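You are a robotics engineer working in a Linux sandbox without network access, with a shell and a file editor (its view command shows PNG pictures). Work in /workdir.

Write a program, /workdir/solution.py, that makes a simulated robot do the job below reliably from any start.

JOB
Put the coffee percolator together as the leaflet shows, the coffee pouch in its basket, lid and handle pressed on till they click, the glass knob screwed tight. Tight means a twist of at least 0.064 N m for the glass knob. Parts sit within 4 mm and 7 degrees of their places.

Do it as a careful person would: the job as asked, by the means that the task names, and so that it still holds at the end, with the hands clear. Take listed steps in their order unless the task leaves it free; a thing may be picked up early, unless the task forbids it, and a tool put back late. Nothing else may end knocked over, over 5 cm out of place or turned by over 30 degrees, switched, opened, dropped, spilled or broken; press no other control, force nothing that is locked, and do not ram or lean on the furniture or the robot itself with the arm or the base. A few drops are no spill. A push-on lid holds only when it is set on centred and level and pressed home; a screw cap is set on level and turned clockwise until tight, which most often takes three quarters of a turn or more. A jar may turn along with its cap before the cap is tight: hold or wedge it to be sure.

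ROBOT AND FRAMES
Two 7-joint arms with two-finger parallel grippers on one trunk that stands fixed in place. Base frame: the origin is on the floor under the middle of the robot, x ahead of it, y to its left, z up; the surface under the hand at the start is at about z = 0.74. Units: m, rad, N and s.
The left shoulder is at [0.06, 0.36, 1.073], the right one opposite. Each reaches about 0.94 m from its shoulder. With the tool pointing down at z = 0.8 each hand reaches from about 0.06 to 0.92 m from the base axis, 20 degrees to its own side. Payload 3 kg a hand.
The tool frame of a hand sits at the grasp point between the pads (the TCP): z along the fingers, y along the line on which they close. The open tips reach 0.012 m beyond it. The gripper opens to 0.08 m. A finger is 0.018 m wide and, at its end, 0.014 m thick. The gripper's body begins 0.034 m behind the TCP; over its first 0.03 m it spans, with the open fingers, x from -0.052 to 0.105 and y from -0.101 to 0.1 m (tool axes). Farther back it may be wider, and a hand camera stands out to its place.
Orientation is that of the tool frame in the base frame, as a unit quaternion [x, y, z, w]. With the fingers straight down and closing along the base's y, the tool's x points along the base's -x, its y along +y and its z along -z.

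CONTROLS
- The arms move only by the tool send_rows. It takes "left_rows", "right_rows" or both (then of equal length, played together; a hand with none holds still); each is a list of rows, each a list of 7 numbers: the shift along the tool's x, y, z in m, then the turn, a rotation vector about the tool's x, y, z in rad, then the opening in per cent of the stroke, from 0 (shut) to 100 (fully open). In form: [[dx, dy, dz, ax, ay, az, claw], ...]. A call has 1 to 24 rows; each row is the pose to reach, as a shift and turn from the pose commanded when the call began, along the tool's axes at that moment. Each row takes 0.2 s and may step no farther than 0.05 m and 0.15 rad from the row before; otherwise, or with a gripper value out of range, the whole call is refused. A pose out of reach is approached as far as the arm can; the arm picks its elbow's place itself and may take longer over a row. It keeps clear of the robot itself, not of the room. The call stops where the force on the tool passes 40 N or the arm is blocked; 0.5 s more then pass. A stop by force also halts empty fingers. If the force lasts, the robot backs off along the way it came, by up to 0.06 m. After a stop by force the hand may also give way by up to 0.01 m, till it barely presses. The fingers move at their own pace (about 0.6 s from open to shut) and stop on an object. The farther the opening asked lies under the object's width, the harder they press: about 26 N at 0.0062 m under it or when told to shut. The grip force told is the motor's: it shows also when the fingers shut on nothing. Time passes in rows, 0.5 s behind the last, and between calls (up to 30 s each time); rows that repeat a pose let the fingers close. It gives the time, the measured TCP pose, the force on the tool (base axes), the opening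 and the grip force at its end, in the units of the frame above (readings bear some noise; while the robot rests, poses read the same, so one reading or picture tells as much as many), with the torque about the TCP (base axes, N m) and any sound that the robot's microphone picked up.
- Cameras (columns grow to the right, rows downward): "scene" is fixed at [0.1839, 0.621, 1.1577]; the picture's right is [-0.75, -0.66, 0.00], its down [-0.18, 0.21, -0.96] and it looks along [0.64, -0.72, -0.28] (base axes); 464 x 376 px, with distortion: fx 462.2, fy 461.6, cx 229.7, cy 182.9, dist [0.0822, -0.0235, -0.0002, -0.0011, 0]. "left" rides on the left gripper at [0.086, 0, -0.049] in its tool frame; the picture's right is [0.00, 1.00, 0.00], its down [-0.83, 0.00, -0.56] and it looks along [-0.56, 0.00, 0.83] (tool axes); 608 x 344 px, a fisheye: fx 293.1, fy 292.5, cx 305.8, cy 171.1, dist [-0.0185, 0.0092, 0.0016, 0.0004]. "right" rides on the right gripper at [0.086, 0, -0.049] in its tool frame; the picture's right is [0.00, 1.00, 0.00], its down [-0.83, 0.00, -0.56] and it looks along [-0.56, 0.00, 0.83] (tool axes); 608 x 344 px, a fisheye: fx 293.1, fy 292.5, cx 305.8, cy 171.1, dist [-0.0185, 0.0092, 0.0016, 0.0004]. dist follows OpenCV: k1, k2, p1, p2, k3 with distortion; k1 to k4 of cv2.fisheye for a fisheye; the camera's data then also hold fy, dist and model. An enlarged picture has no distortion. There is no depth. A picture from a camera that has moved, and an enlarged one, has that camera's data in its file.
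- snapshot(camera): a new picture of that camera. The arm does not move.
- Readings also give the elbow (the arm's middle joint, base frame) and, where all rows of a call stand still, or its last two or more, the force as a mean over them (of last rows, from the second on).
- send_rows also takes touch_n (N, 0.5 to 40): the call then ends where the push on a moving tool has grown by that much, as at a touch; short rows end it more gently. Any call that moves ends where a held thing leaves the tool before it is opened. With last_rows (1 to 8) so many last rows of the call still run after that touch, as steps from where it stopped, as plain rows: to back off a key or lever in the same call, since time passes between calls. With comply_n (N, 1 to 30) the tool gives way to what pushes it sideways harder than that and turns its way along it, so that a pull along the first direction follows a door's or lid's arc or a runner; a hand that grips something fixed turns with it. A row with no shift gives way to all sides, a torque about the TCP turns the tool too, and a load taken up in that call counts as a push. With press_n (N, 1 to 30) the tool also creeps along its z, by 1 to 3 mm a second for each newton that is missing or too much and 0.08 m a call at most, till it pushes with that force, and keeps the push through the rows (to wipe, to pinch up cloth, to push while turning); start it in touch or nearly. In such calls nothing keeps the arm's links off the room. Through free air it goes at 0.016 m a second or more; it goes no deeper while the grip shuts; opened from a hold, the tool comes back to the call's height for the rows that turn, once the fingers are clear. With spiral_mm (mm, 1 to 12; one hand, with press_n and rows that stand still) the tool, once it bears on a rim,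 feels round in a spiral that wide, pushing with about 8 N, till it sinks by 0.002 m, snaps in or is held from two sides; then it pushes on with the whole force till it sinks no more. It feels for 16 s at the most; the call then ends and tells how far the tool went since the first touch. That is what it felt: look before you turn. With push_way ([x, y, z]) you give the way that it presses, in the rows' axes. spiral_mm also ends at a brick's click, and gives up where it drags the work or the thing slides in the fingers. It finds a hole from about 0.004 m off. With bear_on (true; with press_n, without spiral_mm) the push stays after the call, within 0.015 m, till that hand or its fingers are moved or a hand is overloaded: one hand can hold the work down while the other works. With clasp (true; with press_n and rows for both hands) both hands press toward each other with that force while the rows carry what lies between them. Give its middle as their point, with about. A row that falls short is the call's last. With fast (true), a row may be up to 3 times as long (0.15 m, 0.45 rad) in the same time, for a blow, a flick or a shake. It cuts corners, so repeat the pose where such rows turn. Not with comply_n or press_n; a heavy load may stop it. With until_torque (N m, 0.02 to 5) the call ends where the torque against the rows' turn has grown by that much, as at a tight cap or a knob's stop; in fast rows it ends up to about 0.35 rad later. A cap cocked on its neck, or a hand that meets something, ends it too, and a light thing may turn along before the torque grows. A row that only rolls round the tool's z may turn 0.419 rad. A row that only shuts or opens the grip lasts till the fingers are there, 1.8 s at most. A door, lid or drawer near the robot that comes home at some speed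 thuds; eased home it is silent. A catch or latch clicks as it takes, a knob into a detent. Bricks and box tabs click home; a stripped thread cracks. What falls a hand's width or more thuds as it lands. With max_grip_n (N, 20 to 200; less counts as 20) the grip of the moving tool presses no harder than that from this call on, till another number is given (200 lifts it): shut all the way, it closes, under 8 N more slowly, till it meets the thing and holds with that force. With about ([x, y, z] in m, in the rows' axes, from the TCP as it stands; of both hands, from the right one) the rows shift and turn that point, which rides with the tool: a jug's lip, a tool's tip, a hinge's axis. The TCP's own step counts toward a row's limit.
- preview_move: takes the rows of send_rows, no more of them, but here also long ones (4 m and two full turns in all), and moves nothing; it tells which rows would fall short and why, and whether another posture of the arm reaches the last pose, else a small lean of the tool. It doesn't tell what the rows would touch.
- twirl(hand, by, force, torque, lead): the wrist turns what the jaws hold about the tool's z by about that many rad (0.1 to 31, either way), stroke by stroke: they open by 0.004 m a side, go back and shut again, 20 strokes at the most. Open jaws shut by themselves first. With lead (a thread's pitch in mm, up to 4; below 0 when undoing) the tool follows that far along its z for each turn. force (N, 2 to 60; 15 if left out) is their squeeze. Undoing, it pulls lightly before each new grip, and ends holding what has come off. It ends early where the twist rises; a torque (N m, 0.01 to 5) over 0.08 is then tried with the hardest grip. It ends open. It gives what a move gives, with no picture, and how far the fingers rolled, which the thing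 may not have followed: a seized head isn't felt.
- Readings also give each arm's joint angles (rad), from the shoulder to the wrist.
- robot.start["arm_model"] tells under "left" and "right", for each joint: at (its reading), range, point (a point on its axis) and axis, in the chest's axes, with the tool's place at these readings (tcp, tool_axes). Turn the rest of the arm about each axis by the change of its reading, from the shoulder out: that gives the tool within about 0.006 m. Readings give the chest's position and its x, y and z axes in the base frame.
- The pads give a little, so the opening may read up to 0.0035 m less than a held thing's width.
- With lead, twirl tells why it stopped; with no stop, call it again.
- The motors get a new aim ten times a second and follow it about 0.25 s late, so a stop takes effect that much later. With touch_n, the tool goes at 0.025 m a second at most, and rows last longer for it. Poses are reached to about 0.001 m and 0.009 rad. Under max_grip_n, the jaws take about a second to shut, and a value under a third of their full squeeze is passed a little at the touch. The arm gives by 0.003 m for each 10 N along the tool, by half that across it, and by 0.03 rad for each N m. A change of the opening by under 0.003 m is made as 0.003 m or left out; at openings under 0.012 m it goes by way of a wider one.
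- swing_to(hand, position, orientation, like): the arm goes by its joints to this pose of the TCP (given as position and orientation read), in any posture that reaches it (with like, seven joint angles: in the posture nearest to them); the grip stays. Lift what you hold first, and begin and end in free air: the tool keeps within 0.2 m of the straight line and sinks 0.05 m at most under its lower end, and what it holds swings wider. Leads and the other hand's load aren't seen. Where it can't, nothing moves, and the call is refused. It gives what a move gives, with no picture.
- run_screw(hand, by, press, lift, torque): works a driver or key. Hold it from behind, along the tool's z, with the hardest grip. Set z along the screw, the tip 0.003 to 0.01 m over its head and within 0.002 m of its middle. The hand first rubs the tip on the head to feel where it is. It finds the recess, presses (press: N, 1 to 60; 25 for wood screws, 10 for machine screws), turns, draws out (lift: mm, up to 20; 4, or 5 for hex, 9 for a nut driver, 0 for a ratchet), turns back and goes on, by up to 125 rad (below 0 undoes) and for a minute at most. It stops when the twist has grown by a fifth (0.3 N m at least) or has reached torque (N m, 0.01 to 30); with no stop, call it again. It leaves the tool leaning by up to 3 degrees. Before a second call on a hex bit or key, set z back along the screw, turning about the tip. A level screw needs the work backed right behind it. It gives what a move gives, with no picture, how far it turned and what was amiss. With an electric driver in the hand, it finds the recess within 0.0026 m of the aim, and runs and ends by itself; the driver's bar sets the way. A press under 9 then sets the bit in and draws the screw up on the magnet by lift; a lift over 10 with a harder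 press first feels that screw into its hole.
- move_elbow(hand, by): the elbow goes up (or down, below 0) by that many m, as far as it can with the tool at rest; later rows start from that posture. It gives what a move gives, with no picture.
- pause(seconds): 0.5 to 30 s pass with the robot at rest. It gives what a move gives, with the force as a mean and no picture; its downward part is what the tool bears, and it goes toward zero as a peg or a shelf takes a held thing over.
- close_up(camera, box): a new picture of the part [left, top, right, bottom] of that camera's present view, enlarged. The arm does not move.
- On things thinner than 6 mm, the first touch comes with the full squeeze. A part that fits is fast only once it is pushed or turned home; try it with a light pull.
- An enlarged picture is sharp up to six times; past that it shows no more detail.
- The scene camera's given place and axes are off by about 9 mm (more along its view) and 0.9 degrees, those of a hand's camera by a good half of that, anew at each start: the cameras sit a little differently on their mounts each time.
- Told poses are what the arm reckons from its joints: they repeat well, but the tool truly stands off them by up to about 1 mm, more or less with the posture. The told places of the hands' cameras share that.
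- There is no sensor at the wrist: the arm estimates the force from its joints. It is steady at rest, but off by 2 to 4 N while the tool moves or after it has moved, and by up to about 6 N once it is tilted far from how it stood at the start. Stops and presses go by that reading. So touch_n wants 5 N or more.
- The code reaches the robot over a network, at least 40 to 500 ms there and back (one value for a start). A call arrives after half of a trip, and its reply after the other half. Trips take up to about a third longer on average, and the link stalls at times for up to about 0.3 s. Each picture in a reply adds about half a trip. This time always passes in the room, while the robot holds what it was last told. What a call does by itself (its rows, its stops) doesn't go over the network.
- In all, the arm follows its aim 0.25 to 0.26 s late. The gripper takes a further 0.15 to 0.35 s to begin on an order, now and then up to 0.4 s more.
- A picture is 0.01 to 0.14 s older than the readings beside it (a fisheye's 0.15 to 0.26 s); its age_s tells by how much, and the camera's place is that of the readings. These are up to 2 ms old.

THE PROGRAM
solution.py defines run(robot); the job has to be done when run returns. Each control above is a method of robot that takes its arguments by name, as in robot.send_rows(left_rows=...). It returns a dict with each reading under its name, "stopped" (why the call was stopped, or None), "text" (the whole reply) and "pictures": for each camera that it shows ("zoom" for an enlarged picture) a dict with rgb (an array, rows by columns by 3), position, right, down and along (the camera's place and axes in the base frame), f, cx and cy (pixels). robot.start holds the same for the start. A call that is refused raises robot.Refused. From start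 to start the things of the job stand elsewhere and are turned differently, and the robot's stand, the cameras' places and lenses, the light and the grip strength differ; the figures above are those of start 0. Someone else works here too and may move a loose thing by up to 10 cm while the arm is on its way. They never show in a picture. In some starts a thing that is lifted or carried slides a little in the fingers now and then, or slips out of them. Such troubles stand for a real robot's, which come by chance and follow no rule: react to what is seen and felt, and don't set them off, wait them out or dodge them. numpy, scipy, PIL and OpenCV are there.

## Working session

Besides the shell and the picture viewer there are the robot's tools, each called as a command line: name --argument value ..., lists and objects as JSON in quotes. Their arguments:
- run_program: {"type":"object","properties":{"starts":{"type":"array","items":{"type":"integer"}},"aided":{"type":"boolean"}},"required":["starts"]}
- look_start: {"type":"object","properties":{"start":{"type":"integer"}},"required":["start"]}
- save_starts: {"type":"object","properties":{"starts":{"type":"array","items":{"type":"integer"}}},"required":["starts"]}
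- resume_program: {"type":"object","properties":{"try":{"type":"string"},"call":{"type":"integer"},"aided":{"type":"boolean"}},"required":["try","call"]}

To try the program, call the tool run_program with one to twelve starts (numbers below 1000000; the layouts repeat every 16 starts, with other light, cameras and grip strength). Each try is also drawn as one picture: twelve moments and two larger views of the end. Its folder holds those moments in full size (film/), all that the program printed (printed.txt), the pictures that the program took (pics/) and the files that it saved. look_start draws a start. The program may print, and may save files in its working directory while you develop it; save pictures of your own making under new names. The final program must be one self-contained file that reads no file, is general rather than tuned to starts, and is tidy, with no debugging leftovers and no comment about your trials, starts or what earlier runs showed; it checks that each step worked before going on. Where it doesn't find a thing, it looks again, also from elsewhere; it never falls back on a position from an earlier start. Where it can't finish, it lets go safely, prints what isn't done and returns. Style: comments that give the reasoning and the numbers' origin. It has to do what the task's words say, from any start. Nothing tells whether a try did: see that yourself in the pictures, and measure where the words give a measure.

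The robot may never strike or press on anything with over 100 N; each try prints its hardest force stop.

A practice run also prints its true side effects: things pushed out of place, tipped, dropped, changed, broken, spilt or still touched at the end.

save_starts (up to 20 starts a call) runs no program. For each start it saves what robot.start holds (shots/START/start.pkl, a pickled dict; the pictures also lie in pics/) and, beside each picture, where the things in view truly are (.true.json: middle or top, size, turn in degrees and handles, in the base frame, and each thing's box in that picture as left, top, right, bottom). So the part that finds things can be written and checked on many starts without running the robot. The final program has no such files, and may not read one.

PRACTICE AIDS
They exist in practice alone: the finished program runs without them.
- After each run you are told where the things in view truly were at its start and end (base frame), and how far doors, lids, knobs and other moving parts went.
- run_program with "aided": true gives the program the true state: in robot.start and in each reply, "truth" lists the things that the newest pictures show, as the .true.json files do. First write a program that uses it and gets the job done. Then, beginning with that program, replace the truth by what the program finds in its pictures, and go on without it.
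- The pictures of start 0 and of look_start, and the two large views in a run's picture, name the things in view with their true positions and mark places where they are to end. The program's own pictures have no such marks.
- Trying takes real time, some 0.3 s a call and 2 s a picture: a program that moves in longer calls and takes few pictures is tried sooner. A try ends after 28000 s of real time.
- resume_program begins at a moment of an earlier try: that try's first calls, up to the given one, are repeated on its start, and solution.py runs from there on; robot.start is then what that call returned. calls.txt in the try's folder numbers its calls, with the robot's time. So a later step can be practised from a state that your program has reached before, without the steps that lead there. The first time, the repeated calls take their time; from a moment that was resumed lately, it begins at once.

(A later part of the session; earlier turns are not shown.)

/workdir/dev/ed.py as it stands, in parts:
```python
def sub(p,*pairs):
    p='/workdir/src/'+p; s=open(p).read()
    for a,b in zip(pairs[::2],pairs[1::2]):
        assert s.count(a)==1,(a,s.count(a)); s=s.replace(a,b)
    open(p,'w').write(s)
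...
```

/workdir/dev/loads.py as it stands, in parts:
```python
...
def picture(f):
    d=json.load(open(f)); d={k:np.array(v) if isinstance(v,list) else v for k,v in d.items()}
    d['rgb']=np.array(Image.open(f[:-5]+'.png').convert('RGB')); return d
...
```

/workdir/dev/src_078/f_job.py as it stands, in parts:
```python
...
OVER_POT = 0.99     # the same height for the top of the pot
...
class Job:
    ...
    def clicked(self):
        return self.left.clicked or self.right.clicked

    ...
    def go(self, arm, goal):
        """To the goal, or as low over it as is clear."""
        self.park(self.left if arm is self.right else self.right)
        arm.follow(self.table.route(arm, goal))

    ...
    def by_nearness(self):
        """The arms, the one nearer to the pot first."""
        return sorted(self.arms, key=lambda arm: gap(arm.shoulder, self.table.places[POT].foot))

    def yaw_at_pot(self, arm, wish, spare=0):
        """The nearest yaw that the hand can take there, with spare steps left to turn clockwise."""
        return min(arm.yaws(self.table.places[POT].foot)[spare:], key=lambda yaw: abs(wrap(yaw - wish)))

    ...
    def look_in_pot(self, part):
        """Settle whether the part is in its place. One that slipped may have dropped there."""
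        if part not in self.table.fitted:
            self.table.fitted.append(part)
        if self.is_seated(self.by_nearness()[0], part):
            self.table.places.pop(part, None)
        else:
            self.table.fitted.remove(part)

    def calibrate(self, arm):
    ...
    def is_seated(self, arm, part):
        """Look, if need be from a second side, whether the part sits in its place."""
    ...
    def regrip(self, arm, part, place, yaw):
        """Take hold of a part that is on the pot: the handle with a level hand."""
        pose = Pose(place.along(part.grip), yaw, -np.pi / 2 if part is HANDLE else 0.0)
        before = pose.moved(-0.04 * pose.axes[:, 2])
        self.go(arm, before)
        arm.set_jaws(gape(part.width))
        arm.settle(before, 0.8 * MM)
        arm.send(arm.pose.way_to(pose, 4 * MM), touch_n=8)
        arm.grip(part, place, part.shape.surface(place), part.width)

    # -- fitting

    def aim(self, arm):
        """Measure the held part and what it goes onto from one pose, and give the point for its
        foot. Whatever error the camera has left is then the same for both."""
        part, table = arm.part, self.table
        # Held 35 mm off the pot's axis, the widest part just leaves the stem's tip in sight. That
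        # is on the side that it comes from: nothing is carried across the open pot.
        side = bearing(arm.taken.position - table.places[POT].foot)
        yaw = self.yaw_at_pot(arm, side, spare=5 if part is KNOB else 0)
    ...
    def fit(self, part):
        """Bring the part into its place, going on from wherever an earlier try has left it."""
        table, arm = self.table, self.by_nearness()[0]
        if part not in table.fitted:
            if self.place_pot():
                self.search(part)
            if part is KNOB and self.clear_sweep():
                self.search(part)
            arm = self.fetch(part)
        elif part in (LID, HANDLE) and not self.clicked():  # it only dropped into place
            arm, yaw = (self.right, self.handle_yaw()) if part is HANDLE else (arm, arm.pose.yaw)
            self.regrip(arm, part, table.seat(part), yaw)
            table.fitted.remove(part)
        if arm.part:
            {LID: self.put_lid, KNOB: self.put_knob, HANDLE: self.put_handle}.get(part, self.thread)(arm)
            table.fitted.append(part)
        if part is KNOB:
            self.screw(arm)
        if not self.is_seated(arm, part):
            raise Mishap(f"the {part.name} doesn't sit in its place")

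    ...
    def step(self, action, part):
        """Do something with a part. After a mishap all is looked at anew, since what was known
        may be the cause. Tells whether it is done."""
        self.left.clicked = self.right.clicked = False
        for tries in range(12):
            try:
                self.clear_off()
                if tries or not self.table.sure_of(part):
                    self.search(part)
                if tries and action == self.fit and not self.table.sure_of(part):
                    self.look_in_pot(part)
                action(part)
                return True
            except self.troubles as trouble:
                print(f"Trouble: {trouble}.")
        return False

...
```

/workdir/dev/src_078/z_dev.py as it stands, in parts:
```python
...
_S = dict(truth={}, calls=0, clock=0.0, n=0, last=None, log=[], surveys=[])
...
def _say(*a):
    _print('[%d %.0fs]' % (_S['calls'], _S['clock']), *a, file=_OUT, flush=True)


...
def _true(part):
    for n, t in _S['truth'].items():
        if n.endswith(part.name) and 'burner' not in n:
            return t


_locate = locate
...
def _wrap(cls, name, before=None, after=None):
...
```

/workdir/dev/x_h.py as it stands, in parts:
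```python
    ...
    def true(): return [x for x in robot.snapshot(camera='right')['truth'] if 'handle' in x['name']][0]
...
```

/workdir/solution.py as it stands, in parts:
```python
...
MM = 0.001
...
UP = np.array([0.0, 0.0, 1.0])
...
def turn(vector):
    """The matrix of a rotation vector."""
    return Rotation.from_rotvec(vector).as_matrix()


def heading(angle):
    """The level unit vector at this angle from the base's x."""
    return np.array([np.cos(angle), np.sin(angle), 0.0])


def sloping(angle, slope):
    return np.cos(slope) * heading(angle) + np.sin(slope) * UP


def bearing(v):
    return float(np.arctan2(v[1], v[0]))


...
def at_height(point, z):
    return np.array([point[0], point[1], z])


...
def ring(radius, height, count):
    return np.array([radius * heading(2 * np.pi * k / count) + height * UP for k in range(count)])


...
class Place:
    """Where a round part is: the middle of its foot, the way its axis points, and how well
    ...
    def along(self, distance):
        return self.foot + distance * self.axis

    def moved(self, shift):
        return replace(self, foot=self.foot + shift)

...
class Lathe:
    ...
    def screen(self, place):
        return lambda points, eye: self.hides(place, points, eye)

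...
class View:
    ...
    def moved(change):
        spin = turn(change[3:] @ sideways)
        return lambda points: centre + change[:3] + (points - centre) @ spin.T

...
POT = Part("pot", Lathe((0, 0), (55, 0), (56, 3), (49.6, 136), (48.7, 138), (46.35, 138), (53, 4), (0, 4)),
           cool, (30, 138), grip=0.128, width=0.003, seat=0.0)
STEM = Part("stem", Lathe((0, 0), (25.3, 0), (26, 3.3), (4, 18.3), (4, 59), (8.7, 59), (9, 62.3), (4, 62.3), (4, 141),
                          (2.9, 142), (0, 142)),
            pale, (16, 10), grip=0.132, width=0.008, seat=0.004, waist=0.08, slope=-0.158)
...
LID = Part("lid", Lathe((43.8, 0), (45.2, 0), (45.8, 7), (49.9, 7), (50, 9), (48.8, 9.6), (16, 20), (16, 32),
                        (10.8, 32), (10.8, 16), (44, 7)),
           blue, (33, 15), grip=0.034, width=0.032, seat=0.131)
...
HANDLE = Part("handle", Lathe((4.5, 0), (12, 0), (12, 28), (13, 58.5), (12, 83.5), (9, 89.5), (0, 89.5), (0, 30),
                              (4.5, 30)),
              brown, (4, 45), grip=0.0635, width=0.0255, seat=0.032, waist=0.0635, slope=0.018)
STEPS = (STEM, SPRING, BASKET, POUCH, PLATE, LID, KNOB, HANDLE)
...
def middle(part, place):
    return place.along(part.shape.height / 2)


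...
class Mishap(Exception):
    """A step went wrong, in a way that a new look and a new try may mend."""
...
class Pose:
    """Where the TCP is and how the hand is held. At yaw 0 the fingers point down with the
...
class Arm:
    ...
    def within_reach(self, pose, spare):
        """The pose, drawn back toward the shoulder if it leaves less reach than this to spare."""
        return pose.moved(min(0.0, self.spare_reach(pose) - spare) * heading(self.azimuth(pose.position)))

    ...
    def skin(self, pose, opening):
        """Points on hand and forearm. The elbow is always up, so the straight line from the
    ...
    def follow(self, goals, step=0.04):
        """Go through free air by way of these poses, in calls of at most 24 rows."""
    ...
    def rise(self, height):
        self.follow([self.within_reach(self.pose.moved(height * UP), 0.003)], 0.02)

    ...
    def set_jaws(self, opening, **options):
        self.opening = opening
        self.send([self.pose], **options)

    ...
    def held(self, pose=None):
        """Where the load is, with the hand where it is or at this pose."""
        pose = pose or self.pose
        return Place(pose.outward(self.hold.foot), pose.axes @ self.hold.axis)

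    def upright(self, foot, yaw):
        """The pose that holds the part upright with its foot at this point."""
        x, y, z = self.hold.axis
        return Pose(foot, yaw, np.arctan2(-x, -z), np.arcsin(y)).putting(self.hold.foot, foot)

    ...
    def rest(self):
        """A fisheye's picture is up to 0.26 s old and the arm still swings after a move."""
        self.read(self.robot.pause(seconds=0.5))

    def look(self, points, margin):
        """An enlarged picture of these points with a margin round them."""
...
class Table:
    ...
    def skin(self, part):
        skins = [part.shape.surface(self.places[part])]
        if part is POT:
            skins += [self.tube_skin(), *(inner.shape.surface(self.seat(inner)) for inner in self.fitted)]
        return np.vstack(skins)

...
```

View /tmp/a.png

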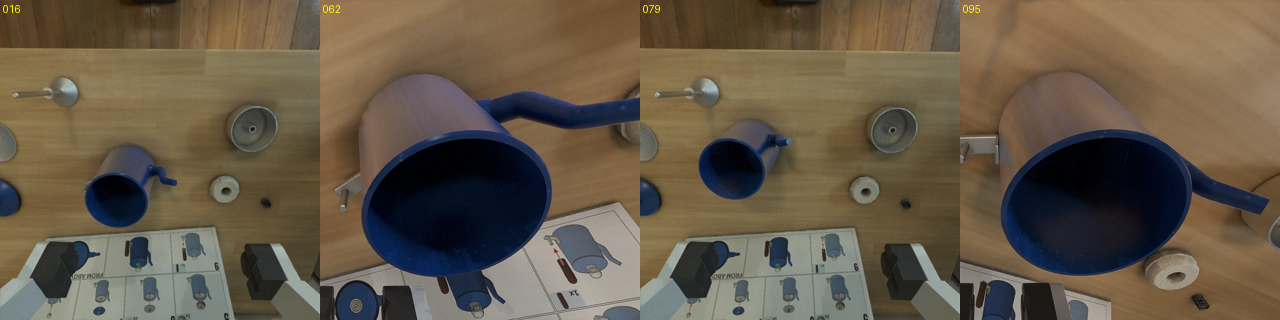

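```bash
cd /workdir && cat dev/mkres.py; cat build.sh; cat src/z_dev.py; cat dev/ed.py; ls runs | tail -30 | tr '\n' ' '
```

```text
"""mkres.py RUN CALL [snippet.py]: dev build that takes up a run's state at CALL, then runs the snippet (default: go on)"""
import sys,re,glob,subprocess,pickle
run,call=sys.argv[1],int(sys.argv[2]); snip=open(sys.argv[3]).read() if len(sys.argv)>3 else 'go_on()'
d=glob.glob('/workdir/runs/'+run)[0]; mounts={}; fitted=[]; survey=None
for l in open(d+'/dev.txt'):
    m=re.match(r'\[(\d+) ',l)
    if not m or int(m.group(1))>call: continue
    m=re.search(r'calibrated (\w+) \[([^\]]*)\]',l)
    if m: mounts[m.group(1)]=[float(x)/1e3 for x in m.group(2).split()]
    m=re.search(r'seated (\w+) True',l)
    if m and m.group(1) not in fitted: fitted.append(m.group(1))
E=([e for e in pickle.load(open(d+"/log.pkl","rb")) if e["call"]<=call and e["pot"] is not None] or pickle.load(open(d+"/log.pkl","rb"))[:1])[-1]
subprocess.run(['/workdir/build.sh','dev'])
open('/workdir/solution.py','a').write(f'''

def run(robot):
    t0 = _time.time()
    p = _Proxy(robot)
    p.start = dict(p.pause(seconds=0.5)); p.start['arm_model'] = robot.start['arm_model']; p.start['pictures'] = {{h: p.snapshot(camera=h)['pictures'][h] for h in ('left', 'right')}}
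    job = _S['job'] = Job(p); table = job.table; P = {{q.name: q for q in (POT, *STEPS)}}
    for arm in job.arms:
        arm.mount, arm.calibrated, arm.opening = np.array({mounts}[arm.name]), True, min(0.08, arm.width)
        arm.pose = replace(arm.pose, yaw=arm.yaws(arm.pose.position).mean()); arm.read(p.start)
    table.fitted = [P[n] for n in {fitted}]
    table.places[POT], table.yaw, table.front = Place(np.array({E['pot'].tolist()}), UP), {float(E['yaw'])}, 0.53
    def go_on(count=9):
        for part in [q for q in STEPS if q not in table.fitted][:count]:
            if not job.step(job.fit, part): print('FAILED', part.name); break
        job.withdraw()
    try:
        exec({snip!r}, {{**globals(), **locals()}})
    except Exception:
        print(chr(10).join(l[:200] for l in _tb.format_exc().split(chr(10))[-12:]))
    _pickle.dump(_S['log'], open('log.pkl', 'wb')); _pickle.dump(_S['surveys'], open('surveys.pkl', 'wb'))
    _say('FINAL', *['%s %s t%s' % (p.name, _true(p)['centre'], _true(p)['tilt']) for p in (POT, *STEPS) if _true(p)])
''')
print(mounts.keys(),fitted)
#!/bin/bash
# build.sh [dev]: join the modules into solution.py
cd /workdir; cat src/[a-y]_*.py > solution.py; [ "$1" = dev ] && cat src/z_dev.py >> solution.py; python3 -m py_compile solution.py && wc -l solution.py


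# ======================================================================== development hooks
import time as _time, traceback as _tb, sys as _sys, pickle as _pickle
np.set_printoptions(precision=4, suppress=True, linewidth=170)
_S = dict(truth={}, calls=0, clock=0.0, n=0, last=None, log=[], surveys=[])
_NAMES = {id(p.shape): p for p in (POT, *STEPS)}


class _Proxy:
    def __init__(self, robot):
        self._r, self.start, self.Refused = robot, robot.start, robot.Refused
        self._take(robot.start)

    def _take(self, r):
        for t in r.get('truth') or []:
            _S['truth'][t['name']] = t
        _S['clock'] = r.get('clock', _S['clock'])

    def __getattr__(self, name):
        def call(**kw):
            _S['calls'] += 1
            r = getattr(self._r, name)(**kw)
            self._take(r)
            heard = [l for l in r['text'].split('\n') if l.startswith('heard')]
            opts = {k: v for k, v in kw.items() if not k.endswith('rows')}
            if name == 'send_rows' and (heard or r['stopped'] or opts):
                h = 'left' if 'left_rows' in kw else 'right'
                _say('  send', h[0], opts, np.array(r[h + '_position']), 'F', r[h + '_force'], 'w', r[h + '_width'], *heard, (r['stopped'] or '')[:60])
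            elif name == 'swing_to':
                _say('  swing', kw['hand'], _S.get('joints', {}).get(kw['hand']), r['stopped'] or '')
            elif heard:
                _say('  ', name, *heard)
            for l in r['text'].split('\n'):
                if 'leant' in l or 'hardest press' in l and l != _S.get('press'):
                    _say('  CONTACT', l)
                if 'hardest press' in l:
                    _S['press'] = l
            if name == 'send_rows':
                _forearm(self.start, r, 'left' if 'left_rows' in kw else 'right')
            _S['joints'] = {h: r.get(h + '_joint angles') for h in ('left', 'right')}
            return r
        return call


def _forearm(start, r, h):
    m = start['arm_model'][h]; P = np.array(m['point'], float); A = np.array(m['axis'], float)
    for i, (a, b) in enumerate(zip(m['at'][:6], r[h + '_joint angles'])):
        R = Rotation.from_rotvec(unit(A[i]) * (b - a)); P[i + 1:] = P[i] + R.apply(P[i + 1:] - P[i]); A[i + 1:] = R.apply(A[i + 1:])
    w = P[5] + [0, 0, 1.073]; side = 1 if h == 'left' else -1
    back = unit(np.array([0.06, 0.36 * side, 1.073]) - w); inner = A[5] * np.sign(A[5] @ np.cross(back, -UP) * side)
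    up = A[4] * np.sign(A[4] @ back); t = _S['job'].table
    if w[2] > 1.08 or POT not in t.places:
        return
    O = t.obstacles(); O = O[O[:, 2] > 0.8]
    balls = [(w + s * inner, .055) for s in (0, .04, .08)] + [(w + .08 * inner + s * up, .048) for s in (.05, .1, .15)] + [(w + s * up, .06) for s in (.2, .26, .32)]
    d = min(np.linalg.norm(O - c, axis=1).min() - rad for c, rad in balls)
    arm = getattr(_S['job'], h); pose = arm.pose; keep = arm.pose, arm.width
    yaw, roll, pitch = Rotation.from_quat(r[h + '_orientation']).as_euler('ZXY')
    pose = Pose(np.array(r[h + '_position']), yaw, wrap(np.pi - pitch), roll); mw = arm.wrist(pose)
    mh = mw + HOUSING * side * unit(np.cross(unit(arm.shoulder - mw), pose.axes[:, 2])); e = w + .08 * inner - mh
    if d < 0.02 or e[2] < -0.015:
        _say('  FOREARM', h, 'clear %.0f' % (d * 1e3), 'housing off', np.round(e * 1e3), 'tilt %.0f' % np.degrees(pose.tilt), pose.position)


def _say(*a):
    _print('[%d %.0fs]' % (_S['calls'], _S['clock']), *a, file=_OUT, flush=True)


_print, _OUT = print, open('dev.txt', 'w')


def print(*a):
    _print(*a); _say(*a)


def _true(part):
    for n, t in _S['truth'].items():
        if n.endswith(part.name) and 'burner' not in n:
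            return t


_locate = locate


def locate(views, shape, place, spans, lean=0.0, screens=()):
    r = _locate(views, shape, place, spans, lean, screens)
    who = _sys._getframe(1).f_code.co_name
    if who == 'calibrate':
        return r
    if who in ('<genexpr>', '<listcomp>'):
        who = _sys._getframe(2).f_code.co_name
    if who == 'measure_load' and r.match < 0.6:
        return r
    part = _NAMES.get(id(shape)); name = part.name if part else 'pin'; t = part and _true(part); err = ''
    if t:
        c = np.array(t['centre']) + (0.002 * heading(np.radians(t['yaw'])) if part is POT else 0)
        err = 'err %s tilt %s' % (np.round((middle(part, r) - c) / MM, 1), t['tilt'])
        a = [a for a in _S['job'].arms if a.part is part]
        if a and who == 'measure_load':
            err += ' TRUE-vs-grip(tool) %s' % np.round((a[0].pose.inward(c) - middle(part, a[0].hold)) / MM, 1)
    _say('  see', who, name, 'm%.2f' % r.match, 'at', r.foot, 'moved', np.round((r.foot - place.foot) / MM, 1), 'lean %.1f' % np.degrees(np.arccos(min(1, r.axis @ place.axis))), err)
    v = views[0]; im = v.picture['rgb'].copy()
    P, W = visible_edges(v, shape, r, 7 * v.pixel_size(r.foot), screens)
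    if len(P):
        f, n, s = v.nearest_edges(P, W, max(1.8, shape.rough / v.pixel_size(r.foot)))
        for u, ss in zip(v.pixels(P), s):
            cv2.circle(im, tuple(np.round(u * 16).astype(int).tolist()), 14, (0, 255, 0) if ss > .25 else (255, 0, 0), -1, cv2.LINE_AA, 4)
    cv2.putText(im, '%d %s %s %.2f' % (_S['calls'], who, name, r.match), (4, 22), 0, 0.7, (255, 255, 0), 2)
    _S['n'] += 1
    cv2.imwrite('see_%03d_%03d_%s_%s.jpg' % (_S['calls'], _S['n'], who, name), im[..., ::-1])
    _S['log'].append(dict(call=_S['calls'], who=who, name=name, place=(place.foot, place.axis), found=(r.foot, r.axis, r.match), truth=t,
                          arms={a.name: (a.pose.position, a.pose.angles(), a.width, a.mount, a.part and a.part.name, a.hold and (a.hold.foot, a.hold.axis)) for a in _S['job'].arms},
                          arm=_S.get('arm'), pot=_S['job'].table.places[POT].foot if POT in _S['job'].table.places else None, yaw=_S['job'].table.yaw))
    return r


def _wrap(cls, name, before=None, after=None):
    f = getattr(cls, name)

    def g(self, *a, **k):
        if before: before(self, *a, **k)
        r = f(self, *a, **k)
        if after: after(self, r, *a, **k)
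        return r
    setattr(cls, name, g)


def _desc(g):
    return 'None' if g is None else '%s%s tilt%.0f roll%.0f yaw%.0f cost%.1f' % (g.arm.name, '' if g.direct else '*', *np.degrees([g.pose.tilt, g.pose.roll, g.pose.yaw]), g.cost)


_wrap(Arm, 'zoom', before=lambda s, *a: _S.update(arm=s.name))
def _surveyed(s, r, views):
    bad = ['WRONG %s true %s' % (p.name, _true(p)['centre']) for p in (POT, *STEPS) if p not in s.fitted and _true(p)
           and (p not in s.places or gap(middle(p, s.places[p]), _true(p)['centre']) > 0.02)]
    _say('survey', len(views), *bad, 'front %.3f yaw %.0f' % (s.front, np.degrees(s.yaw)), *['%s %.2f (%.3f,%.3f)%s' % (p.name[:3], q.match, *middle(p, q)[:2], ' LIES' * bool(q.lies() and p is not HANDLE)) for p, q in s.places.items()])
    _S['surveys'].append(dict(call=_S['calls'], fitted=[p.name for p in s.fitted], truth=dict(_S['truth']), views=[v.note for v in views]))


_wrap(Table, 'survey', after=_surveyed)
_wrap(Arm, 'zoom', after=lambda s, v, *a: setattr(v, 'note', (_S['calls'], s.pose.position, s.pose.angles(), s.width, s.mount)))
_wrap(Job, 'calibrate', after=lambda s, r, arm: _say('calibrated', arm.name, np.round(arm.mount * 1e3, 1), s.table.places[POT].foot, 'miss %.2f' % (_S['miss'] * 1e3)))
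_wrap(Job, 'pick', after=lambda s, r, part, *a, **k: _say('picked', part.name, _desc(r), 'hold', np.round(r.arm.hold.foot * 1e3, 1)))
_wrap(Job, 'set_down', after=lambda s, r, arm, *a: _say('set down at', arm.pose.position))
_wrap(Job, 'fit', before=lambda s, part: _say('=== FIT', part.name))
_wrap(Job, 'lower', after=lambda s, r, arm, seat, entry, end, *a: _say('lowered: left %.1f (entry %.1f end %.1f)' % (r * 1e3, entry * 1e3, end * 1e3), 'xy off', np.round((arm.held().foot - seat)[:2] * 1e3, 2), 'hold', np.round(arm.hold.foot * 1e3, 1), np.round(arm.hold.axis, 3)))
_wrap(Job, 'is_seated', after=lambda s, r, arm, part: _say('seated', part.name, r, _true(part) and {k: _true(part)[k] for k in ('centre', 'tilt', 'foot_top_z')}))
_wrap(Arm, 'settle', before=lambda s, *a: _S.update(c0=_S['calls']), after=lambda s, r, goal, *a: _say('  settled in', _S['calls'] - _S['c0'], np.round((s.pose.position - goal.position) * 1e3, 2), np.round((s.pose.angles() - goal.angles()) * 1e3, 1)))
_calibrate, _pot_yaw = calibrate, pot_yaw


def calibrate(*a):
    r = _calibrate(*a); _S['miss'] = r[2]
    return r


def pot_yaw(*a):
    r = _pot_yaw(*a); t = _true(POT)
    _say('  pot yaw %.0f' % np.degrees(r), t and t['yaw'])
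    return r


def run(robot):
    t0 = _time.time()
    try:
        _S['job'] = Job(_Proxy(robot))
        _S['job'].run()
    except Exception:
        print(_tb.format_exc()[-1500:])
    _pickle.dump(_S['log'], open('log.pkl', 'wb')); _pickle.dump(_S['surveys'], open('surveys.pkl', 'wb'))
    _say('FINAL', *['%s %s t%s' % (p.name, _true(p)['centre'], _true(p)['tilt']) for p in (POT, *STEPS) if _true(p)])
    _say('END real %.0fs cpu %.0fs' % (_time.time() - t0, _time.process_time()))
def sub(p,*pairs):
    p='/workdir/src/'+p; s=open(p).read()
    for a,b in zip(pairs[::2],pairs[1::2]):
        assert s.count(a)==1,(a,s.count(a)); s=s.replace(a,b)
    open(p,'w').write(s)
def between(p,a,b,new):
    p='/workdir/src/'+p; s=open(p).read(); i=s.index(a); j=s.index(b,i) if b else len(s)
    open(p,'w').write(s[:i]+new+s[j:])
077_start327 077_start328 077_start331 077_start333 077_start335 078_start336 078_start337 078_start338 078_start339 078_start340 078_start341 078_start342 078_start343 078_start344 078_start345 078_start346 078_start347 079_start341 080_start348 080_start349 080_start350 080_start351 080_start352 080_start353 080_start354 080_start355 080_start356 080_start357 080_start358 080_start359 
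```

```bash
cd /workdir && rm -rf dev/src_080 && cp -r src dev/src_080 && python3 - <<'E'
import sys; sys.path.insert(0,'dev')
from ed import sub, between
sub('f_job.py',
'''        if self.is_seated(self.by_nearness()[0], part):
            self.table.places.pop(part, None)
        else:
            self.table.fitted.remove(part)
''','''        arm = self.by_nearness()[0]
        if self.is_seated(arm, part):
            self.table.places.pop(part, None)
        else:
            self.table.fitted.remove(part)
            self.retrieve(arm, part)
''',
'''        pose = Pose(place.along(part.grip), yaw, -np.pi / 2 if part is HANDLE else 0.0)
''','''        x, y, z = turn(-yaw * UP) @ place.axis
        pose = Pose(place.along(part.grip), yaw, -np.pi / 2 if part is HANDLE else np.arcsin(-x), np.arctan2(-y, z))
''',
'''    # -- fitting
''','''    def retrieve(self, arm, part):
        """Take the part if it has dropped onto the pot off its place."""
        table, pot, views = self.table, self.table.places[POT], []
        for swing in (0.0, 2.0):
            yaw = self.yaw_at_pot(arm, arm.pose.yaw + swing)
            self.go(arm, arm.within_reach(Pose(at_height(pot.foot, OVER_POT + 0.02) + 0.03 * heading(yaw), yaw), 0.01))
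            arm.rest()
            views.append(arm.look(pot.foot + ring(0.08, POT.shape.height, 12), 0.005))
        screens = [other.shape.screen(table.seat(other)) for other in (POT, *table.fitted)]
        height = 0.008 if part is STEM else POT.shape.height
        guesses = [Place(pot.along(height) + out * heading(side), sloping(side, np.pi / 2 - lean))
                   for side in np.radians(np.arange(0, 360, 45)) for out in (0.012, 0.03) for lean in (-0.2, 0, 0.2)]
        found = max((locate(views, part.shape, guess, (0.012, 0.012, 0.01), 0.08, screens) for guess in guesses),
                    key=lambda place: place.match)
        if found.match < 0.7:
            return
        table.places.pop(part, None)
        yaw = self.yaw_at_pot(arm, bearing(found.foot - pot.foot))
        self.regrip(arm, part, found, yaw)
        heights = found.foot[2] + 0.02, table.skin(POT)[:, 2].max() + 0.02
        arm.follow([arm.pose.moved(0.01 * UP), *(arm.upright(at_height(pot.foot, z), yaw) for z in heights)], 0.01)

    # -- fitting
''',
'''        table, arm = self.table, self.by_nearness()[0]
        if part not in table.fitted:
''','''        table, arm = self.table, max(self.by_nearness(), key=lambda arm: arm.part is part)
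        if part not in table.fitted and not arm.part:
''',
'''        elif part in (LID, HANDLE) and not self.clicked():  # it only dropped into place
''','''        elif part in (LID, HANDLE) and not arm.part and not self.clicked():  # it only dropped into place
''')
E
cat > dev/drop.py <<'E'


# ---- drop experiment
_PLAN = {(0.688,-0.04):  dict(stem=35, basket=35, pouch=35),
         (0.741,-0.049): dict(stem=25, basket=20, plate=35),
         (0.765,-0.029): dict(stem=15, basket=8, plate=20),
         (0.658,-0.363): dict(stem=8, pouch=35, plate=35),
         (0.68,-0.021):  dict(stem=20, pouch=20, lid=35),
         (0.771,-0.012): dict(stem=30, pouch=8, lid=20),
         (0.695,-0.063): dict(basket=35, plate=8, lid=8),
         (0.779,0.019):  dict(plate=35, lid=35),
         (0.781,-0.215): dict(plate=20, lid=20),
         (0.789,-0.115): dict(lid=35),
         (0.671,0.03):   dict(lid=15),
         (0.782,-0.105): dict(spring=35)}
_aim, _retrieve = Job.aim, Job.retrieve


def _drop_aim(self, arm):
    seat = _aim(self, arm); part = arm.part
    off = _S['drops'].pop(part.name, None)
    if off is None:
        return seat
    yaw = arm.pose.yaw
    arm.follow([arm.upright(at_height(seat, arm.held().foot[2]) + off * MM * heading(yaw), yaw)], 0.01)
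    arm.part = None; arm.set_jaws(min(0.08, arm.width + 0.008)); arm.rest(); arm.rise(0.05); arm.rest()
    pot = self.table.places[POT]
    v = arm.look(pot.foot + ring(0.1, POT.shape.height, 12), 0.005)
    cv2.imwrite('drop_%s_%d.jpg' % (part.name, off), v.picture['rgb'][..., ::-1])
    t = _true(part); d = np.array(t['centre']) - pot.foot
    _say('DROPPED', part.name, off, 'out %.0f aside %.0f z %.0f' % (1e3 * d @ heading(yaw), 1e3 * d @ heading(yaw + np.pi / 2), 1e3 * d[2]), 'tilt', t['tilt'])
    raise Mishap('dropped')


def _log_retrieve(self, arm, part):
    global locate
    keep, seen = locate, []

    def quiet(views, *a):
        seen.append((_locate(views, *a), views)); return seen[-1][0]
    locate = quiet
    try:
        return _retrieve(self, arm, part)
    finally:
        locate = keep
        r, views = max(seen, key=lambda s: s[0].match); t = _true(part)
        _say('RETRIEVE', part.name, 'm%.2f' % r.match, 'foot', np.round((r.foot - self.table.places[POT].foot) * 1e3), 'lean %.0f' % np.degrees(np.arccos(r.axis[2])), 'held', bool(arm.part), 'true(before)', _S['before'], 'err', np.round((middle(part, r) - _S['before'][0]) * 1e3, 1))
        _pickle.dump(dict(part=part.name, views=[(v.picture, v.note) for v in views], truth=_S['before'], pot=self.table.places[POT].foot, fitted=[p.name for p in self.table.fitted]), open('stray_%d.pkl' % _S['calls'], 'wb'))


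Job.aim, Job.retrieve = _drop_aim, _log_retrieve
_wrap(Job, 'retrieve', before=lambda s, arm, part: _S.update(before=(_true(part)['centre'], _true(part)['tilt'])))
_run = run


def run(robot):
    global STEPS
    pot = next(t for t in robot.start['truth'] if t['name'].endswith('pot'))['centre']
    _S['drops'] = dict(min(_PLAN.items(), key=lambda kv: np.hypot(kv[0][0] - pot[0], kv[0][1] - pot[1]))[1])
    step = Job.step

    def short(self, action, part):
        return bool(_S['drops']) and step(self, action, part)
    Job.step = short
    _run(robot)
E
./build.sh dev && sed -i 's/for tries in range(12):/for tries in range(4):/' solution.py && cat dev/drop.py >> solution.py && python3 -m py_compile solution.py && echo ok
```

```text
2076 solution.py
ok
```

run_program --starts '[348,349,350,351,352,353,354,355,356,357,358,359]' --aided true

```text
start 348: the simulator could not run this start; take another

start 349: the program ran to its end; ended at 2253 s after 746 calls; force stops 0; side effects: none; picture: runs/081_start349/film.png
truly, at the start (base frame, m): percolator pot middle [0.741, -0.049, 0.809], turned 119.0 degrees; pump stem middle [0.751, 0.122, 0.811], turned 140.0 degrees; basket spring middle [0.629, 0.168, 0.749], turned -16.0 degrees; coffee basket middle [0.687, 0.298, 0.76], turned -138.0 degrees; coffee pouch middle [0.872, 0.16, 0.753], turned -165.0 degrees; spreader plate middle [0.642, -0.35, 0.748], turned 174.0 degrees; percolator lid middle [0.797, -0.258, 0.756], turned 176.0 degrees; glass knob middle [0.582, -0.098, 0.756], turned -134.0 degrees; wooden handle middle [0.752, -0.383, 0.753], turned -6.0 degrees
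truly, at the end (base frame, m): percolator pot middle [0.702, 0.03, 0.809], turned 123.0 degrees; pump stem middle [0.7, 0.032, 0.815], turned -3.0 degrees; basket spring middle [0.7, 0.032, 0.815], turned 36.0 degrees; coffee basket middle [0.7, 0.032, 0.844], turned -61.0 degrees; coffee pouch middle [0.702, 0.033, 0.84], turned -102.0 degrees; spreader plate middle [0.701, 0.031, 0.872], turned 41.0 degrees; percolator lid middle [0.797, -0.258, 0.756], turned 176.0 degrees; glass knob middle [0.582, -0.098, 0.756], turned -134.0 degrees; wooden handle middle [0.752, -0.383, 0.753], turned -6.0 degrees; burner grate middle [0.735, 0.728, 0.965], turned 0.0 degrees
truly, parts that move: red gift box left inner wall turns from 90 (shut) to 0 (open) degrees: -0 at the start, -0 to -0 on the way, -0 at the end; red gift box left wall top turns from 90 (shut) to 0 (open) degrees: -0 at the start, -0 to -0 on the way, -0 at the end
Trouble: the pot is not in the fingers.
Trouble: dropped.
Trouble: no hand gets at the stem.
Trouble: no hand gets at the stem.
Trouble: dropped.
Trouble: the fingers shut on 0 mm, which isn't the plate.
Trouble: dropped.
Not fitted: lid, knob, handle.

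start 350: the program did not end by itself; ended at 431 s after 194 calls; force stops 0; side effects: none; picture: runs/081_start350/film.png
truly, at the start (base frame, m): percolator pot middle [0.765, -0.029, 0.809], turned -72.0 degrees; pump stem middle [0.606, -0.149, 0.811], turned -22.0 degrees; basket spring middle [0.845, 0.28, 0.749], turned 140.0 degrees; coffee basket middle [0.67, 0.211, 0.76], turned -153.0 degrees; coffee pouch middle [0.808, 0.178, 0.753], turned -161.0 degrees; spreader plate middle [0.707, -0.311, 0.748], turned 41.0 degrees; percolator lid middle [0.837, -0.339, 0.756], turned -90.0 degrees; glass knob middle [0.697, -0.46, 0.756], turned 6.0 degrees; wooden handle middle [0.796, -0.426, 0.753], turned -36.0 degrees
truly, at the end (base frame, m): percolator pot middle [0.644, 0.016, 0.809], turned -66.0 degrees; pump stem middle [0.645, 0.017, 0.819], turned -83.0 degrees; basket spring middle [0.824, 0.286, 0.749], turned 141.0 degrees; coffee basket middle [0.67, 0.211, 0.76], turned -153.0 degrees; coffee pouch middle [0.808, 0.178, 0.753], turned -161.0 degrees; spreader plate middle [0.707, -0.311, 0.748], turned 41.0 degrees; percolator lid middle [0.837, -0.339, 0.756], turned -90.0 degrees; glass knob middle [0.697, -0.46, 0.756], turned 6.0 degrees; wooden handle middle [0.796, -0.426, 0.753], turned -36.0 degrees; cider spice tin middle [0.85, -0.62, 0.749], turned -90.0 degrees; burner grate middle [0.735, 0.728, 0.965], turned 0.0 degrees; burner cap middle [0.734, 0.728, 0.954], turned 0.0 degrees; red gift box left inner wall middle [0.68, -0.749, 0.741], turned to -0.0 degrees (shut 90.0, open 0.0); red gift box left wall top middle [0.68, -0.778, 0.741], turned to -0.0 degrees (shut 90.0, open 0.0)
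truly, parts that move: red gift box left inner wall turns from 90 (shut) to 0 (open) degrees: -0 at the start, -0 to -0 on the way, -0 at the end; red gift box left wall top turns from 90 (shut) to 0 (open) degrees: -0 at the start, -0 to -0 on the way, -0 at the end
Trouble: dropped.

start 351: the simulator could not run this start; take another

start 352: the simulator could not run this start; take another

start 353: the simulator could not run this start; take another

start 354: the program ran to its end; ended at 1404 s after 511 calls; force stops 0; side effects: none; picture: runs/081_start354/film.png
truly, at the start (base frame, m): percolator pot middle [0.695, -0.063, 0.809], turned -7.0 degrees; pump stem middle [0.767, 0.091, 0.811], turned -100.0 degrees; basket spring middle [0.845, -0.007, 0.749], turned -70.0 degrees; coffee basket middle [0.691, 0.241, 0.76], turned -136.0 degrees; coffee pouch middle [0.606, 0.067, 0.753], turned -77.0 degrees; spreader plate middle [0.807, -0.446, 0.748], turned 122.0 degrees; percolator lid middle [0.812, -0.249, 0.756], turned 86.0 degrees; glass knob middle [0.712, -0.261, 0.756], turned 53.0 degrees; wooden handle middle [0.616, -0.388, 0.753], turned -23.0 degrees
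truly, at the end (base frame, m): percolator pot middle [0.615, -0.103, 0.809], turned -5.0 degrees; pump stem middle [0.616, -0.103, 0.815], turned 4.0 degrees; basket spring middle [0.617, -0.102, 0.815], turned -42.0 degrees; coffee basket middle [0.643, -0.064, 0.898], turned -45.0 degrees; coffee pouch middle [0.606, 0.067, 0.753], turned -77.0 degrees; spreader plate middle [0.807, -0.446, 0.748], turned 122.0 degrees; percolator lid middle [0.812, -0.249, 0.756], turned 86.0 degrees; glass knob middle [0.712, -0.261, 0.756], turned 53.0 degrees; wooden handle middle [0.616, -0.388, 0.753], turned -23.0 degrees; burner grate middle [0.735, 0.728, 0.965], turned 0.0 degrees; burner cap middle [0.734, 0.728, 0.954], turned 0.0 degrees
truly, parts that move: red gift box left inner wall turns from 90 (shut) to 0 (open) degrees: -0 at the start, -0 to -0 on the way, -0 at the end; red gift box left wall top turns from 90 (shut) to 0 (open) degrees: -0 at the start, -0 to -0 on the way, -0 at the end; red gift box left outer wall turns from 90 (shut) to 0 (open) degrees: -0 at the start, -0 to -0 on the way, -0 at the end; red gift box left front ear turns from 90 (shut) to 0 (open) degrees: -0 at the start, -0 to -0 on the way, -0 at the end; red gift box left back ear turns from 90 (shut) to 0 (open) degrees: 0 at the start, 0 to 0 on the way, 0 at the end
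Trouble: the stem is not in the fingers.
Trouble: dropped.
Trouble: the basket is nowhere to be seen.
Trouble: the basket is nowhere to be seen.
Trouble: the basket is nowhere to be seen.
Not fitted: basket, pouch, plate, lid, knob, handle.

start 355: the simulator could not run this start; take another

start 356: the program ran to its end; ended at 1375 s after 500 calls; force stops 0; side effects: none; picture: runs/081_start356/film.png
truly, at the start (base frame, m): percolator pot middle [0.781, -0.215, 0.809], turned -10.0 degrees; pump stem middle [0.863, 0.062, 0.811], turned -56.0 degrees; basket spring middle [0.59, -0.131, 0.749], turned -64.0 degrees; coffee basket middle [0.747, 0.126, 0.76], turned 137.0 degrees; coffee pouch middle [0.663, -0.021, 0.753], turned -105.0 degrees; spreader plate middle [0.595, -0.246, 0.748], turned 136.0 degrees; percolator lid middle [0.742, -0.4, 0.756], turned -24.0 degrees; glass knob middle [0.746, -0.534, 0.756], turned -154.0 degrees; wooden handle middle [0.616, -0.552, 0.753], turned -5.0 degrees
truly, at the end (base frame, m): percolator pot middle [0.612, 0.03, 0.809], turned -16.0 degrees; pump stem middle [0.615, 0.03, 0.815], turned -52.0 degrees; basket spring middle [0.615, 0.03, 0.815], turned -96.0 degrees; coffee basket middle [0.615, 0.029, 0.844], turned 170.0 degrees; coffee pouch middle [0.615, 0.031, 0.84], turned 19.0 degrees; spreader plate middle [0.622, 0.01, 0.891], turned 54.0 degrees; percolator lid middle [0.742, -0.4, 0.756], turned -24.0 degrees; glass knob middle [0.746, -0.534, 0.756], turned -154.0 degrees; wooden handle middle [0.616, -0.552, 0.753], turned -5.0 degrees; burner grate middle [0.735, 0.628, 0.965], turned 0.0 degrees; burner cap middle [0.734, 0.628, 0.954],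 turned 0.0 degrees
Trouble: dropped.
Trouble: the plate is nowhere to be seen.
Trouble: the plate is nowhere to be seen.
Trouble: the plate is nowhere to be seen.
Not fitted: plate, lid, knob, handle.

start 357: the program ran to its end; ended at 1256 s after 501 calls; force stops 0; side effects: none; picture: runs/081_start357/film.png
truly, at the start (base frame, m): percolator pot middle [0.789, -0.115, 0.809], turned -93.0 degrees; pump stem middle [0.63, -0.112, 0.811], turned -76.0 degrees; basket spring middle [0.8, 0.018, 0.749], turned 2.0 degrees; coffee basket middle [0.681, 0.313, 0.76], turned -149.0 degrees; coffee pouch middle [0.751, 0.169, 0.753], turned -146.0 degrees; spreader plate middle [0.671, -0.335, 0.748], turned 2.0 degrees; percolator lid middle [0.797, -0.354, 0.756], turned -89.0 degrees; glass knob middle [0.69, -0.471, 0.756], turned 88.0 degrees; wooden handle middle [0.634, -0.219, 0.753], turned -49.0 degrees
truly, at the end (base frame, m): percolator pot middle [0.632, 0.061, 0.809], turned -93.0 degrees; pump stem middle [0.632, 0.059, 0.815], turned -124.0 degrees; basket spring middle [0.633, 0.059, 0.815], turned 44.0 degrees; coffee basket middle [0.632, 0.059, 0.844], turned -68.0 degrees; coffee pouch middle [0.632, 0.058, 0.84], turned 23.0 degrees; spreader plate middle [0.633, 0.059, 0.872], turned -70.0 degrees; percolator lid middle [0.727, -0.248, 0.756], turned 8.0 degrees; glass knob middle [0.69, -0.471, 0.756], turned 88.0 degrees; wooden handle middle [0.609, -0.243, 0.753], turned -140.0 degrees; burner grate middle [0.735, 0.728, 0.965], turned 0.0 degrees
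truly, parts that move: red gift box left inner wall turns from 90 (shut) to 0 (open) degrees: -0 at the start, -0 to -0 on the way, -0 at the end; red gift box left wall top turns from 90 (shut) to 0 (open) degrees: -0 at the start, -0 to -0 on the way, -0 at the end
Trouble: dropped.
Trouble: the lid is not where it was seen.
Trouble: the right hand met something on its way down.
Trouble: the lid is not where it was seen.
Not fitted: lid, knob, handle.

start 358: the program ran to its end; ended at 1383 s after 530 calls; force stops 0; side effects: none; picture: runs/081_start358/film.png
truly, at the start (base frame, m): percolator pot middle [0.671, 0.03, 0.809], turned 85.0 degrees; pump stem middle [0.792, -0.066, 0.811], turned -2.0 degrees; basket spring middle [0.775, 0.097, 0.749], turned 19.0 degrees; coffee basket middle [0.646, 0.275, 0.76], turned 10.0 degrees; coffee pouch middle [0.762, 0.289, 0.753], turned 131.0 degrees; spreader plate middle [0.669, -0.404, 0.748], turned -159.0 degrees; percolator lid middle [0.743, -0.27, 0.756], turned -96.0 degrees; glass knob middle [0.699, -0.148, 0.756], turned -117.0 degrees; wooden handle middle [0.863, -0.189, 0.753], turned -135.0 degrees
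truly, at the end (base frame, m): percolator pot middle [0.672, 0.03, 0.809], turned 84.0 degrees; pump stem middle [0.673, 0.032, 0.815], turned -66.0 degrees; basket spring middle [0.672, 0.032, 0.815], turned -177.0 degrees; coffee basket middle [0.673, 0.032, 0.844], turned 97.0 degrees; coffee pouch middle [0.673, 0.033, 0.84], turned -146.0 degrees; spreader plate middle [0.673, 0.032, 0.872], turned 131.0 degrees; percolator lid middle [0.672, 0.033, 0.887], turned 29.0 degrees; glass knob middle [0.699, -0.148, 0.756], turned -117.0 degrees; wooden handle middle [0.81, -0.375, 0.753], turned -155.0 degrees; burner grate middle [0.735, 0.728, 0.965], turned 0.0 degrees; burner cap middle [0.734, 0.728, 0.954], turned 0.0 degrees
truly, parts that move: red gift box left inner wall turns from 90 (shut) to 0 (open) degrees: -0 at the start, -0 to -0 on the way, -0 at the end; red gift box left wall top turns from 90 (shut) to 0 (open) degrees: -0 at the start, -0 to -0 on the way, -0 at the end; red gift box left outer wall turns from 90 (shut) to 0 (open) degrees: -0 at the start, -0 to -0 on the way, -0 at the end; red gift box left front ear turns from 90 (shut) to 0 (open) degrees: -0 at the start, -0 to -0 on the way, -0 at the end; red gift box left back ear turns from 90 (shut) to 0 (open) degrees: 0 at the start, 0 to 0 on the way, 0 at the end
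Trouble: dropped.
Trouble: the lid is nowhere to be seen.
Trouble: the lid is nowhere to be seen.
Not fitted: knob, handle.

start 359: the program ran to its end; ended at 1146 s after 413 calls; force stops 0; side effects: none; picture: runs/081_start359/film.png
truly, at the start (base frame, m): percolator pot middle [0.782, -0.105, 0.809], turned -79.0 degrees; pump stem middle [0.856, 0.126, 0.811], turned -125.0 degrees; basket spring middle [0.722, 0.105, 0.749], turned 158.0 degrees; coffee basket middle [0.704, 0.195, 0.76], turned -118.0 degrees; coffee pouch middle [0.602, 0.075, 0.753], turned 88.0 degrees; spreader plate middle [0.781, -0.289, 0.748], turned -136.0 degrees; percolator lid middle [0.735, -0.471, 0.756], turned -158.0 degrees; glass knob middle [0.627, -0.324, 0.756], turned 131.0 degrees; wooden handle middle [0.624, -0.14, 0.753], turned -53.0 degrees
truly, at the end (base frame, m): percolator pot middle [0.705, -0.029, 0.809], turned -87.0 degrees; pump stem middle [0.706, -0.031, 0.815], turned -50.0 degrees; basket spring middle [0.669, -0.008, 0.751], turned -35.0 degrees; coffee basket middle [0.704, 0.195, 0.76], turned -118.0 degrees; coffee pouch middle [0.602, 0.075, 0.753], turned 88.0 degrees; spreader plate middle [0.781, -0.289, 0.748], turned -136.0 degrees; percolator lid middle [0.735, -0.471, 0.756], turned -158.0 degrees; glass knob middle [0.627, -0.324, 0.756], turned 131.0 degrees; wooden handle middle [0.624, -0.14, 0.753], turned -53.0 degrees; burner grate middle [0.735, 0.728, 0.965], turned 0.0 degrees; burner cap middle [0.734, 0.728, 0.954], turned 0.0 degrees
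truly, parts that move: red gift box left inner wall turns from 90 (shut) to 0 (open) degrees: -0 at the start, -0 to -0 on the way, -0 at the end; red gift box left wall top turns from 90 (shut) to 0 (open) degrees: -0 at the start, -0 to -0 on the way, -0 at the end
Trouble: dropped.
Trouble: the spring is not where it was seen.
Trouble: the spring is nowhere to be seen.
Trouble: the spring is nowhere to be seen.
Not fitted: spring, basket, pouch, plate, lid, knob, handle.
```

```bash
cd /workdir; ls -d runs/081*; df -h /workdir | tail -1; du -sh runs; free -g | head -2; for d in runs/081*; do echo == $d; grep -E "DROPPED|RETRIEVE|END|CONTACT" $d/dev.txt | cut -c1-220; done; tail -5 runs/081_start350/dev.txt | cut -c1-200; tail -3 runs/081_start350/calls.txt; cat runs/081_start350/printed.txt | tail -5
```

```text
runs/081_start348
runs/081_start349
runs/081_start350
runs/081_start351
runs/081_start352
runs/081_start353
runs/081_start354
runs/081_start355
runs/081_start356
runs/081_start357
runs/081_start358
runs/081_start359
/dev/vda        252G   12G   70G  15% /
11G	runs
               total        used        free      shared  buff/cache   available
Mem:               3           0           3           0           0           3
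== runs/081_start348
[122 257s] DROPPED stem 35 out 0 aside 2 z 79 tilt 14
== runs/081_start349
[155 368s] DROPPED stem 25 out 3 aside 3 z 78 tilt 7
[227 672s] RETRIEVE stem m0.56 foot [-0. -4.  7.] lean 7 held False true(before) ([0.7, 0.036, 0.818], 7) err [ 0.8 -0.2 -0.9]
[299 968s] RETRIEVE stem m0.47 foot [-0. -4.  6.] lean 7 held False true(before) ([0.7, 0.036, 0.818], 7) err [ 0.6 -0.3 -1.7]
[377 1287s] RETRIEVE stem m0.79 foot [-1. -5.  6.] lean 7 held True true(before) ([0.7, 0.036, 0.818], 7) err [ 0.7 -0.6 -1.1]
[451 1456s] DROPPED basket 20 out 27 aside 4 z 162 tilt 10
[531 1715s] RETRIEVE basket m0.80 foot [  2.  24. 143.] lean 10 held True true(before) ([0.703, 0.059, 0.902], 10) err [ 0.5 -0.4  0.6]
[644 1971s] DROPPED plate 35 out 36 aside 0 z 148 tilt 10
[722 2210s] RETRIEVE plate m0.72 foot [-24. -26. 140.] lean 10 held True true(before) ([0.676, 0.005, 0.888], 10) err [ 0.  -0.4  0.3]
[746 2253s] END real 3513s cpu 550s
== runs/081_start350
[141 285s] DROPPED stem 15 out -2 aside -2 z 79 tilt 11
== runs/081_start351
[164 338s] DROPPED stem 8 out -0 aside -1 z 75 tilt 0
== runs/081_start352
[160 319s] DROPPED stem 20 out -24 aside 5 z 81 tilt 0
== runs/081_start353
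[184 435s] DROPPED stem 30 out -34 aside -1 z 81 tilt 7
== runs/081_start354
[299 696s] DROPPED basket 35 out 46 aside -6 z 158 tilt 0
[368 909s] RETRIEVE basket m0.51 foot [ 26.  38. 139.] lean 3 held False true(before) ([0.643, -0.064, 0.898], 0) err [-0.4 -1.5  0.9]
[437 1149s] RETRIEVE basket m0.62 foot [ 26.  39. 139.] lean 2 held False true(before) ([0.643, -0.064, 0.898], 0) err [-0.7 -1.5  0.5]
[506 1365s] RETRIEVE basket m0.55 foot [ 25.  38. 139.] lean 3 held False true(before) ([0.643, -0.064, 0.898], 0) err [-0.7 -1.6  0.7]
[511 1404s] END real 3050s cpu 456s
== runs/081_start355
== runs/081_start356
[279 540s] DROPPED plate 20 out 20 aside 2 z 151 tilt 10
[351 802s] RETRIEVE plate m0.70 foot [  8. -18. 144.] lean 9 held False true(before) ([0.622, 0.01, 0.891], 10) err [1.5 0.3 0.6]
[423 1072s] RETRIEVE plate m0.68 foot [  8. -17. 144.] lean 8 held False true(before) ([0.622, 0.01, 0.891], 10) err [1.5 0.4 1.2]
[495 1334s] RETRIEVE plate m0.64 foot [  8. -18. 144.] lean 8 held False true(before) ([0.622, 0.01, 0.891], 10) err [1.6 0.3 0.9]
[500 1375s] END real 2995s cpu 385s
== runs/081_start357
[290 540s] DROPPED lid 35 out 320 aside -24 z 16 tilt 180
[402 906s] RETRIEVE lid m0.40 foot [  1.  -1. 124.] lean 5 held False true(before) ([0.727, -0.248, 0.756], 180) err [-93.5 309.4 124.2]
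[488 1197s] RETRIEVE lid m0.39 foot [  1.  -1. 124.] lean 4 held False true(before) ([0.727, -0.248, 0.756], 180) err [-93.2 309.1 123.8]
[501 1256s] END real 2877s cpu 342s
== runs/081_start358
[285 573s] DROPPED lid 15 out 6 aside -1 z 152 tilt 14
[356 786s] RETRIEVE lid m0.68 foot [  1.  -5. 137.] lean 14 held False true(before) ([0.673, 0.026, 0.892], 14) err [ 1.1 -0.1  0.2]
[427 1037s] RETRIEVE lid m0.68 foot [  1.  -5. 137.] lean 13 held False true(before) ([0.673, 0.026, 0.892], 14) err [ 1.  -0.1  0.3]
[505 1330s] RETRIEVE lid m0.71 foot [  1.  -5. 137.] lean 14 held True true(before) ([0.673, 0.026, 0.892], 14) err [ 1.1 -0.   0.4]
[530 1383s] END real 3025s cpu 392s
== runs/081_start359
[193 379s] DROPPED spring 35 out 12 aside 41 z 11 tilt 90
[262 570s] RETRIEVE spring m0.45 foot [ 32.  -5. 126.] lean 14 held False true(before) ([0.669, -0.008, 0.751], 90) err [ 66.5 -25.6 123.1]
[339 853s] RETRIEVE spring m0.44 foot [ 32.  -2. 131.] lean 14 held False true(before) ([0.669, -0.008, 0.751], 90) err [ 67.1 -23.9 128.1]
[408 1101s] RETRIEVE spring m0.44 foot [ 33.  -3. 126.] lean 12 held False true(before) ([0.669, -0.008, 0.751], 90) err [ 67.8 -24.7 123.7]
[413 1146s] END real 2939s cpu 382s
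[177 372s]   pot yaw -66 -66.0
[177 372s] survey 8 WRONG stem true [0.645, 0.017, 0.819] front 0.532 yaw -66 pot 1.01 (0.647,0.014) lid 1.46 (0.838,-0.340) bas 1.21 (0.671,0.210) pou 1.06 (0.809,0.178) pla 1.40 (0.708,-0.311) kno 1
[179 400s]   swing right [-0.11, -0.449, -0.065, 2.56, -0.031, 1.03, -0.15] 
[188 420s]   swing left [-0.044, -0.456, -0.127, 2.56, -0.065, 1.037, -0.127] 
[194 431s]   pot yaw -66 -66.0
192 429.9 s send_rows
193 431.1 s pause
194 431.3 s close_up
Trouble: dropped.
```

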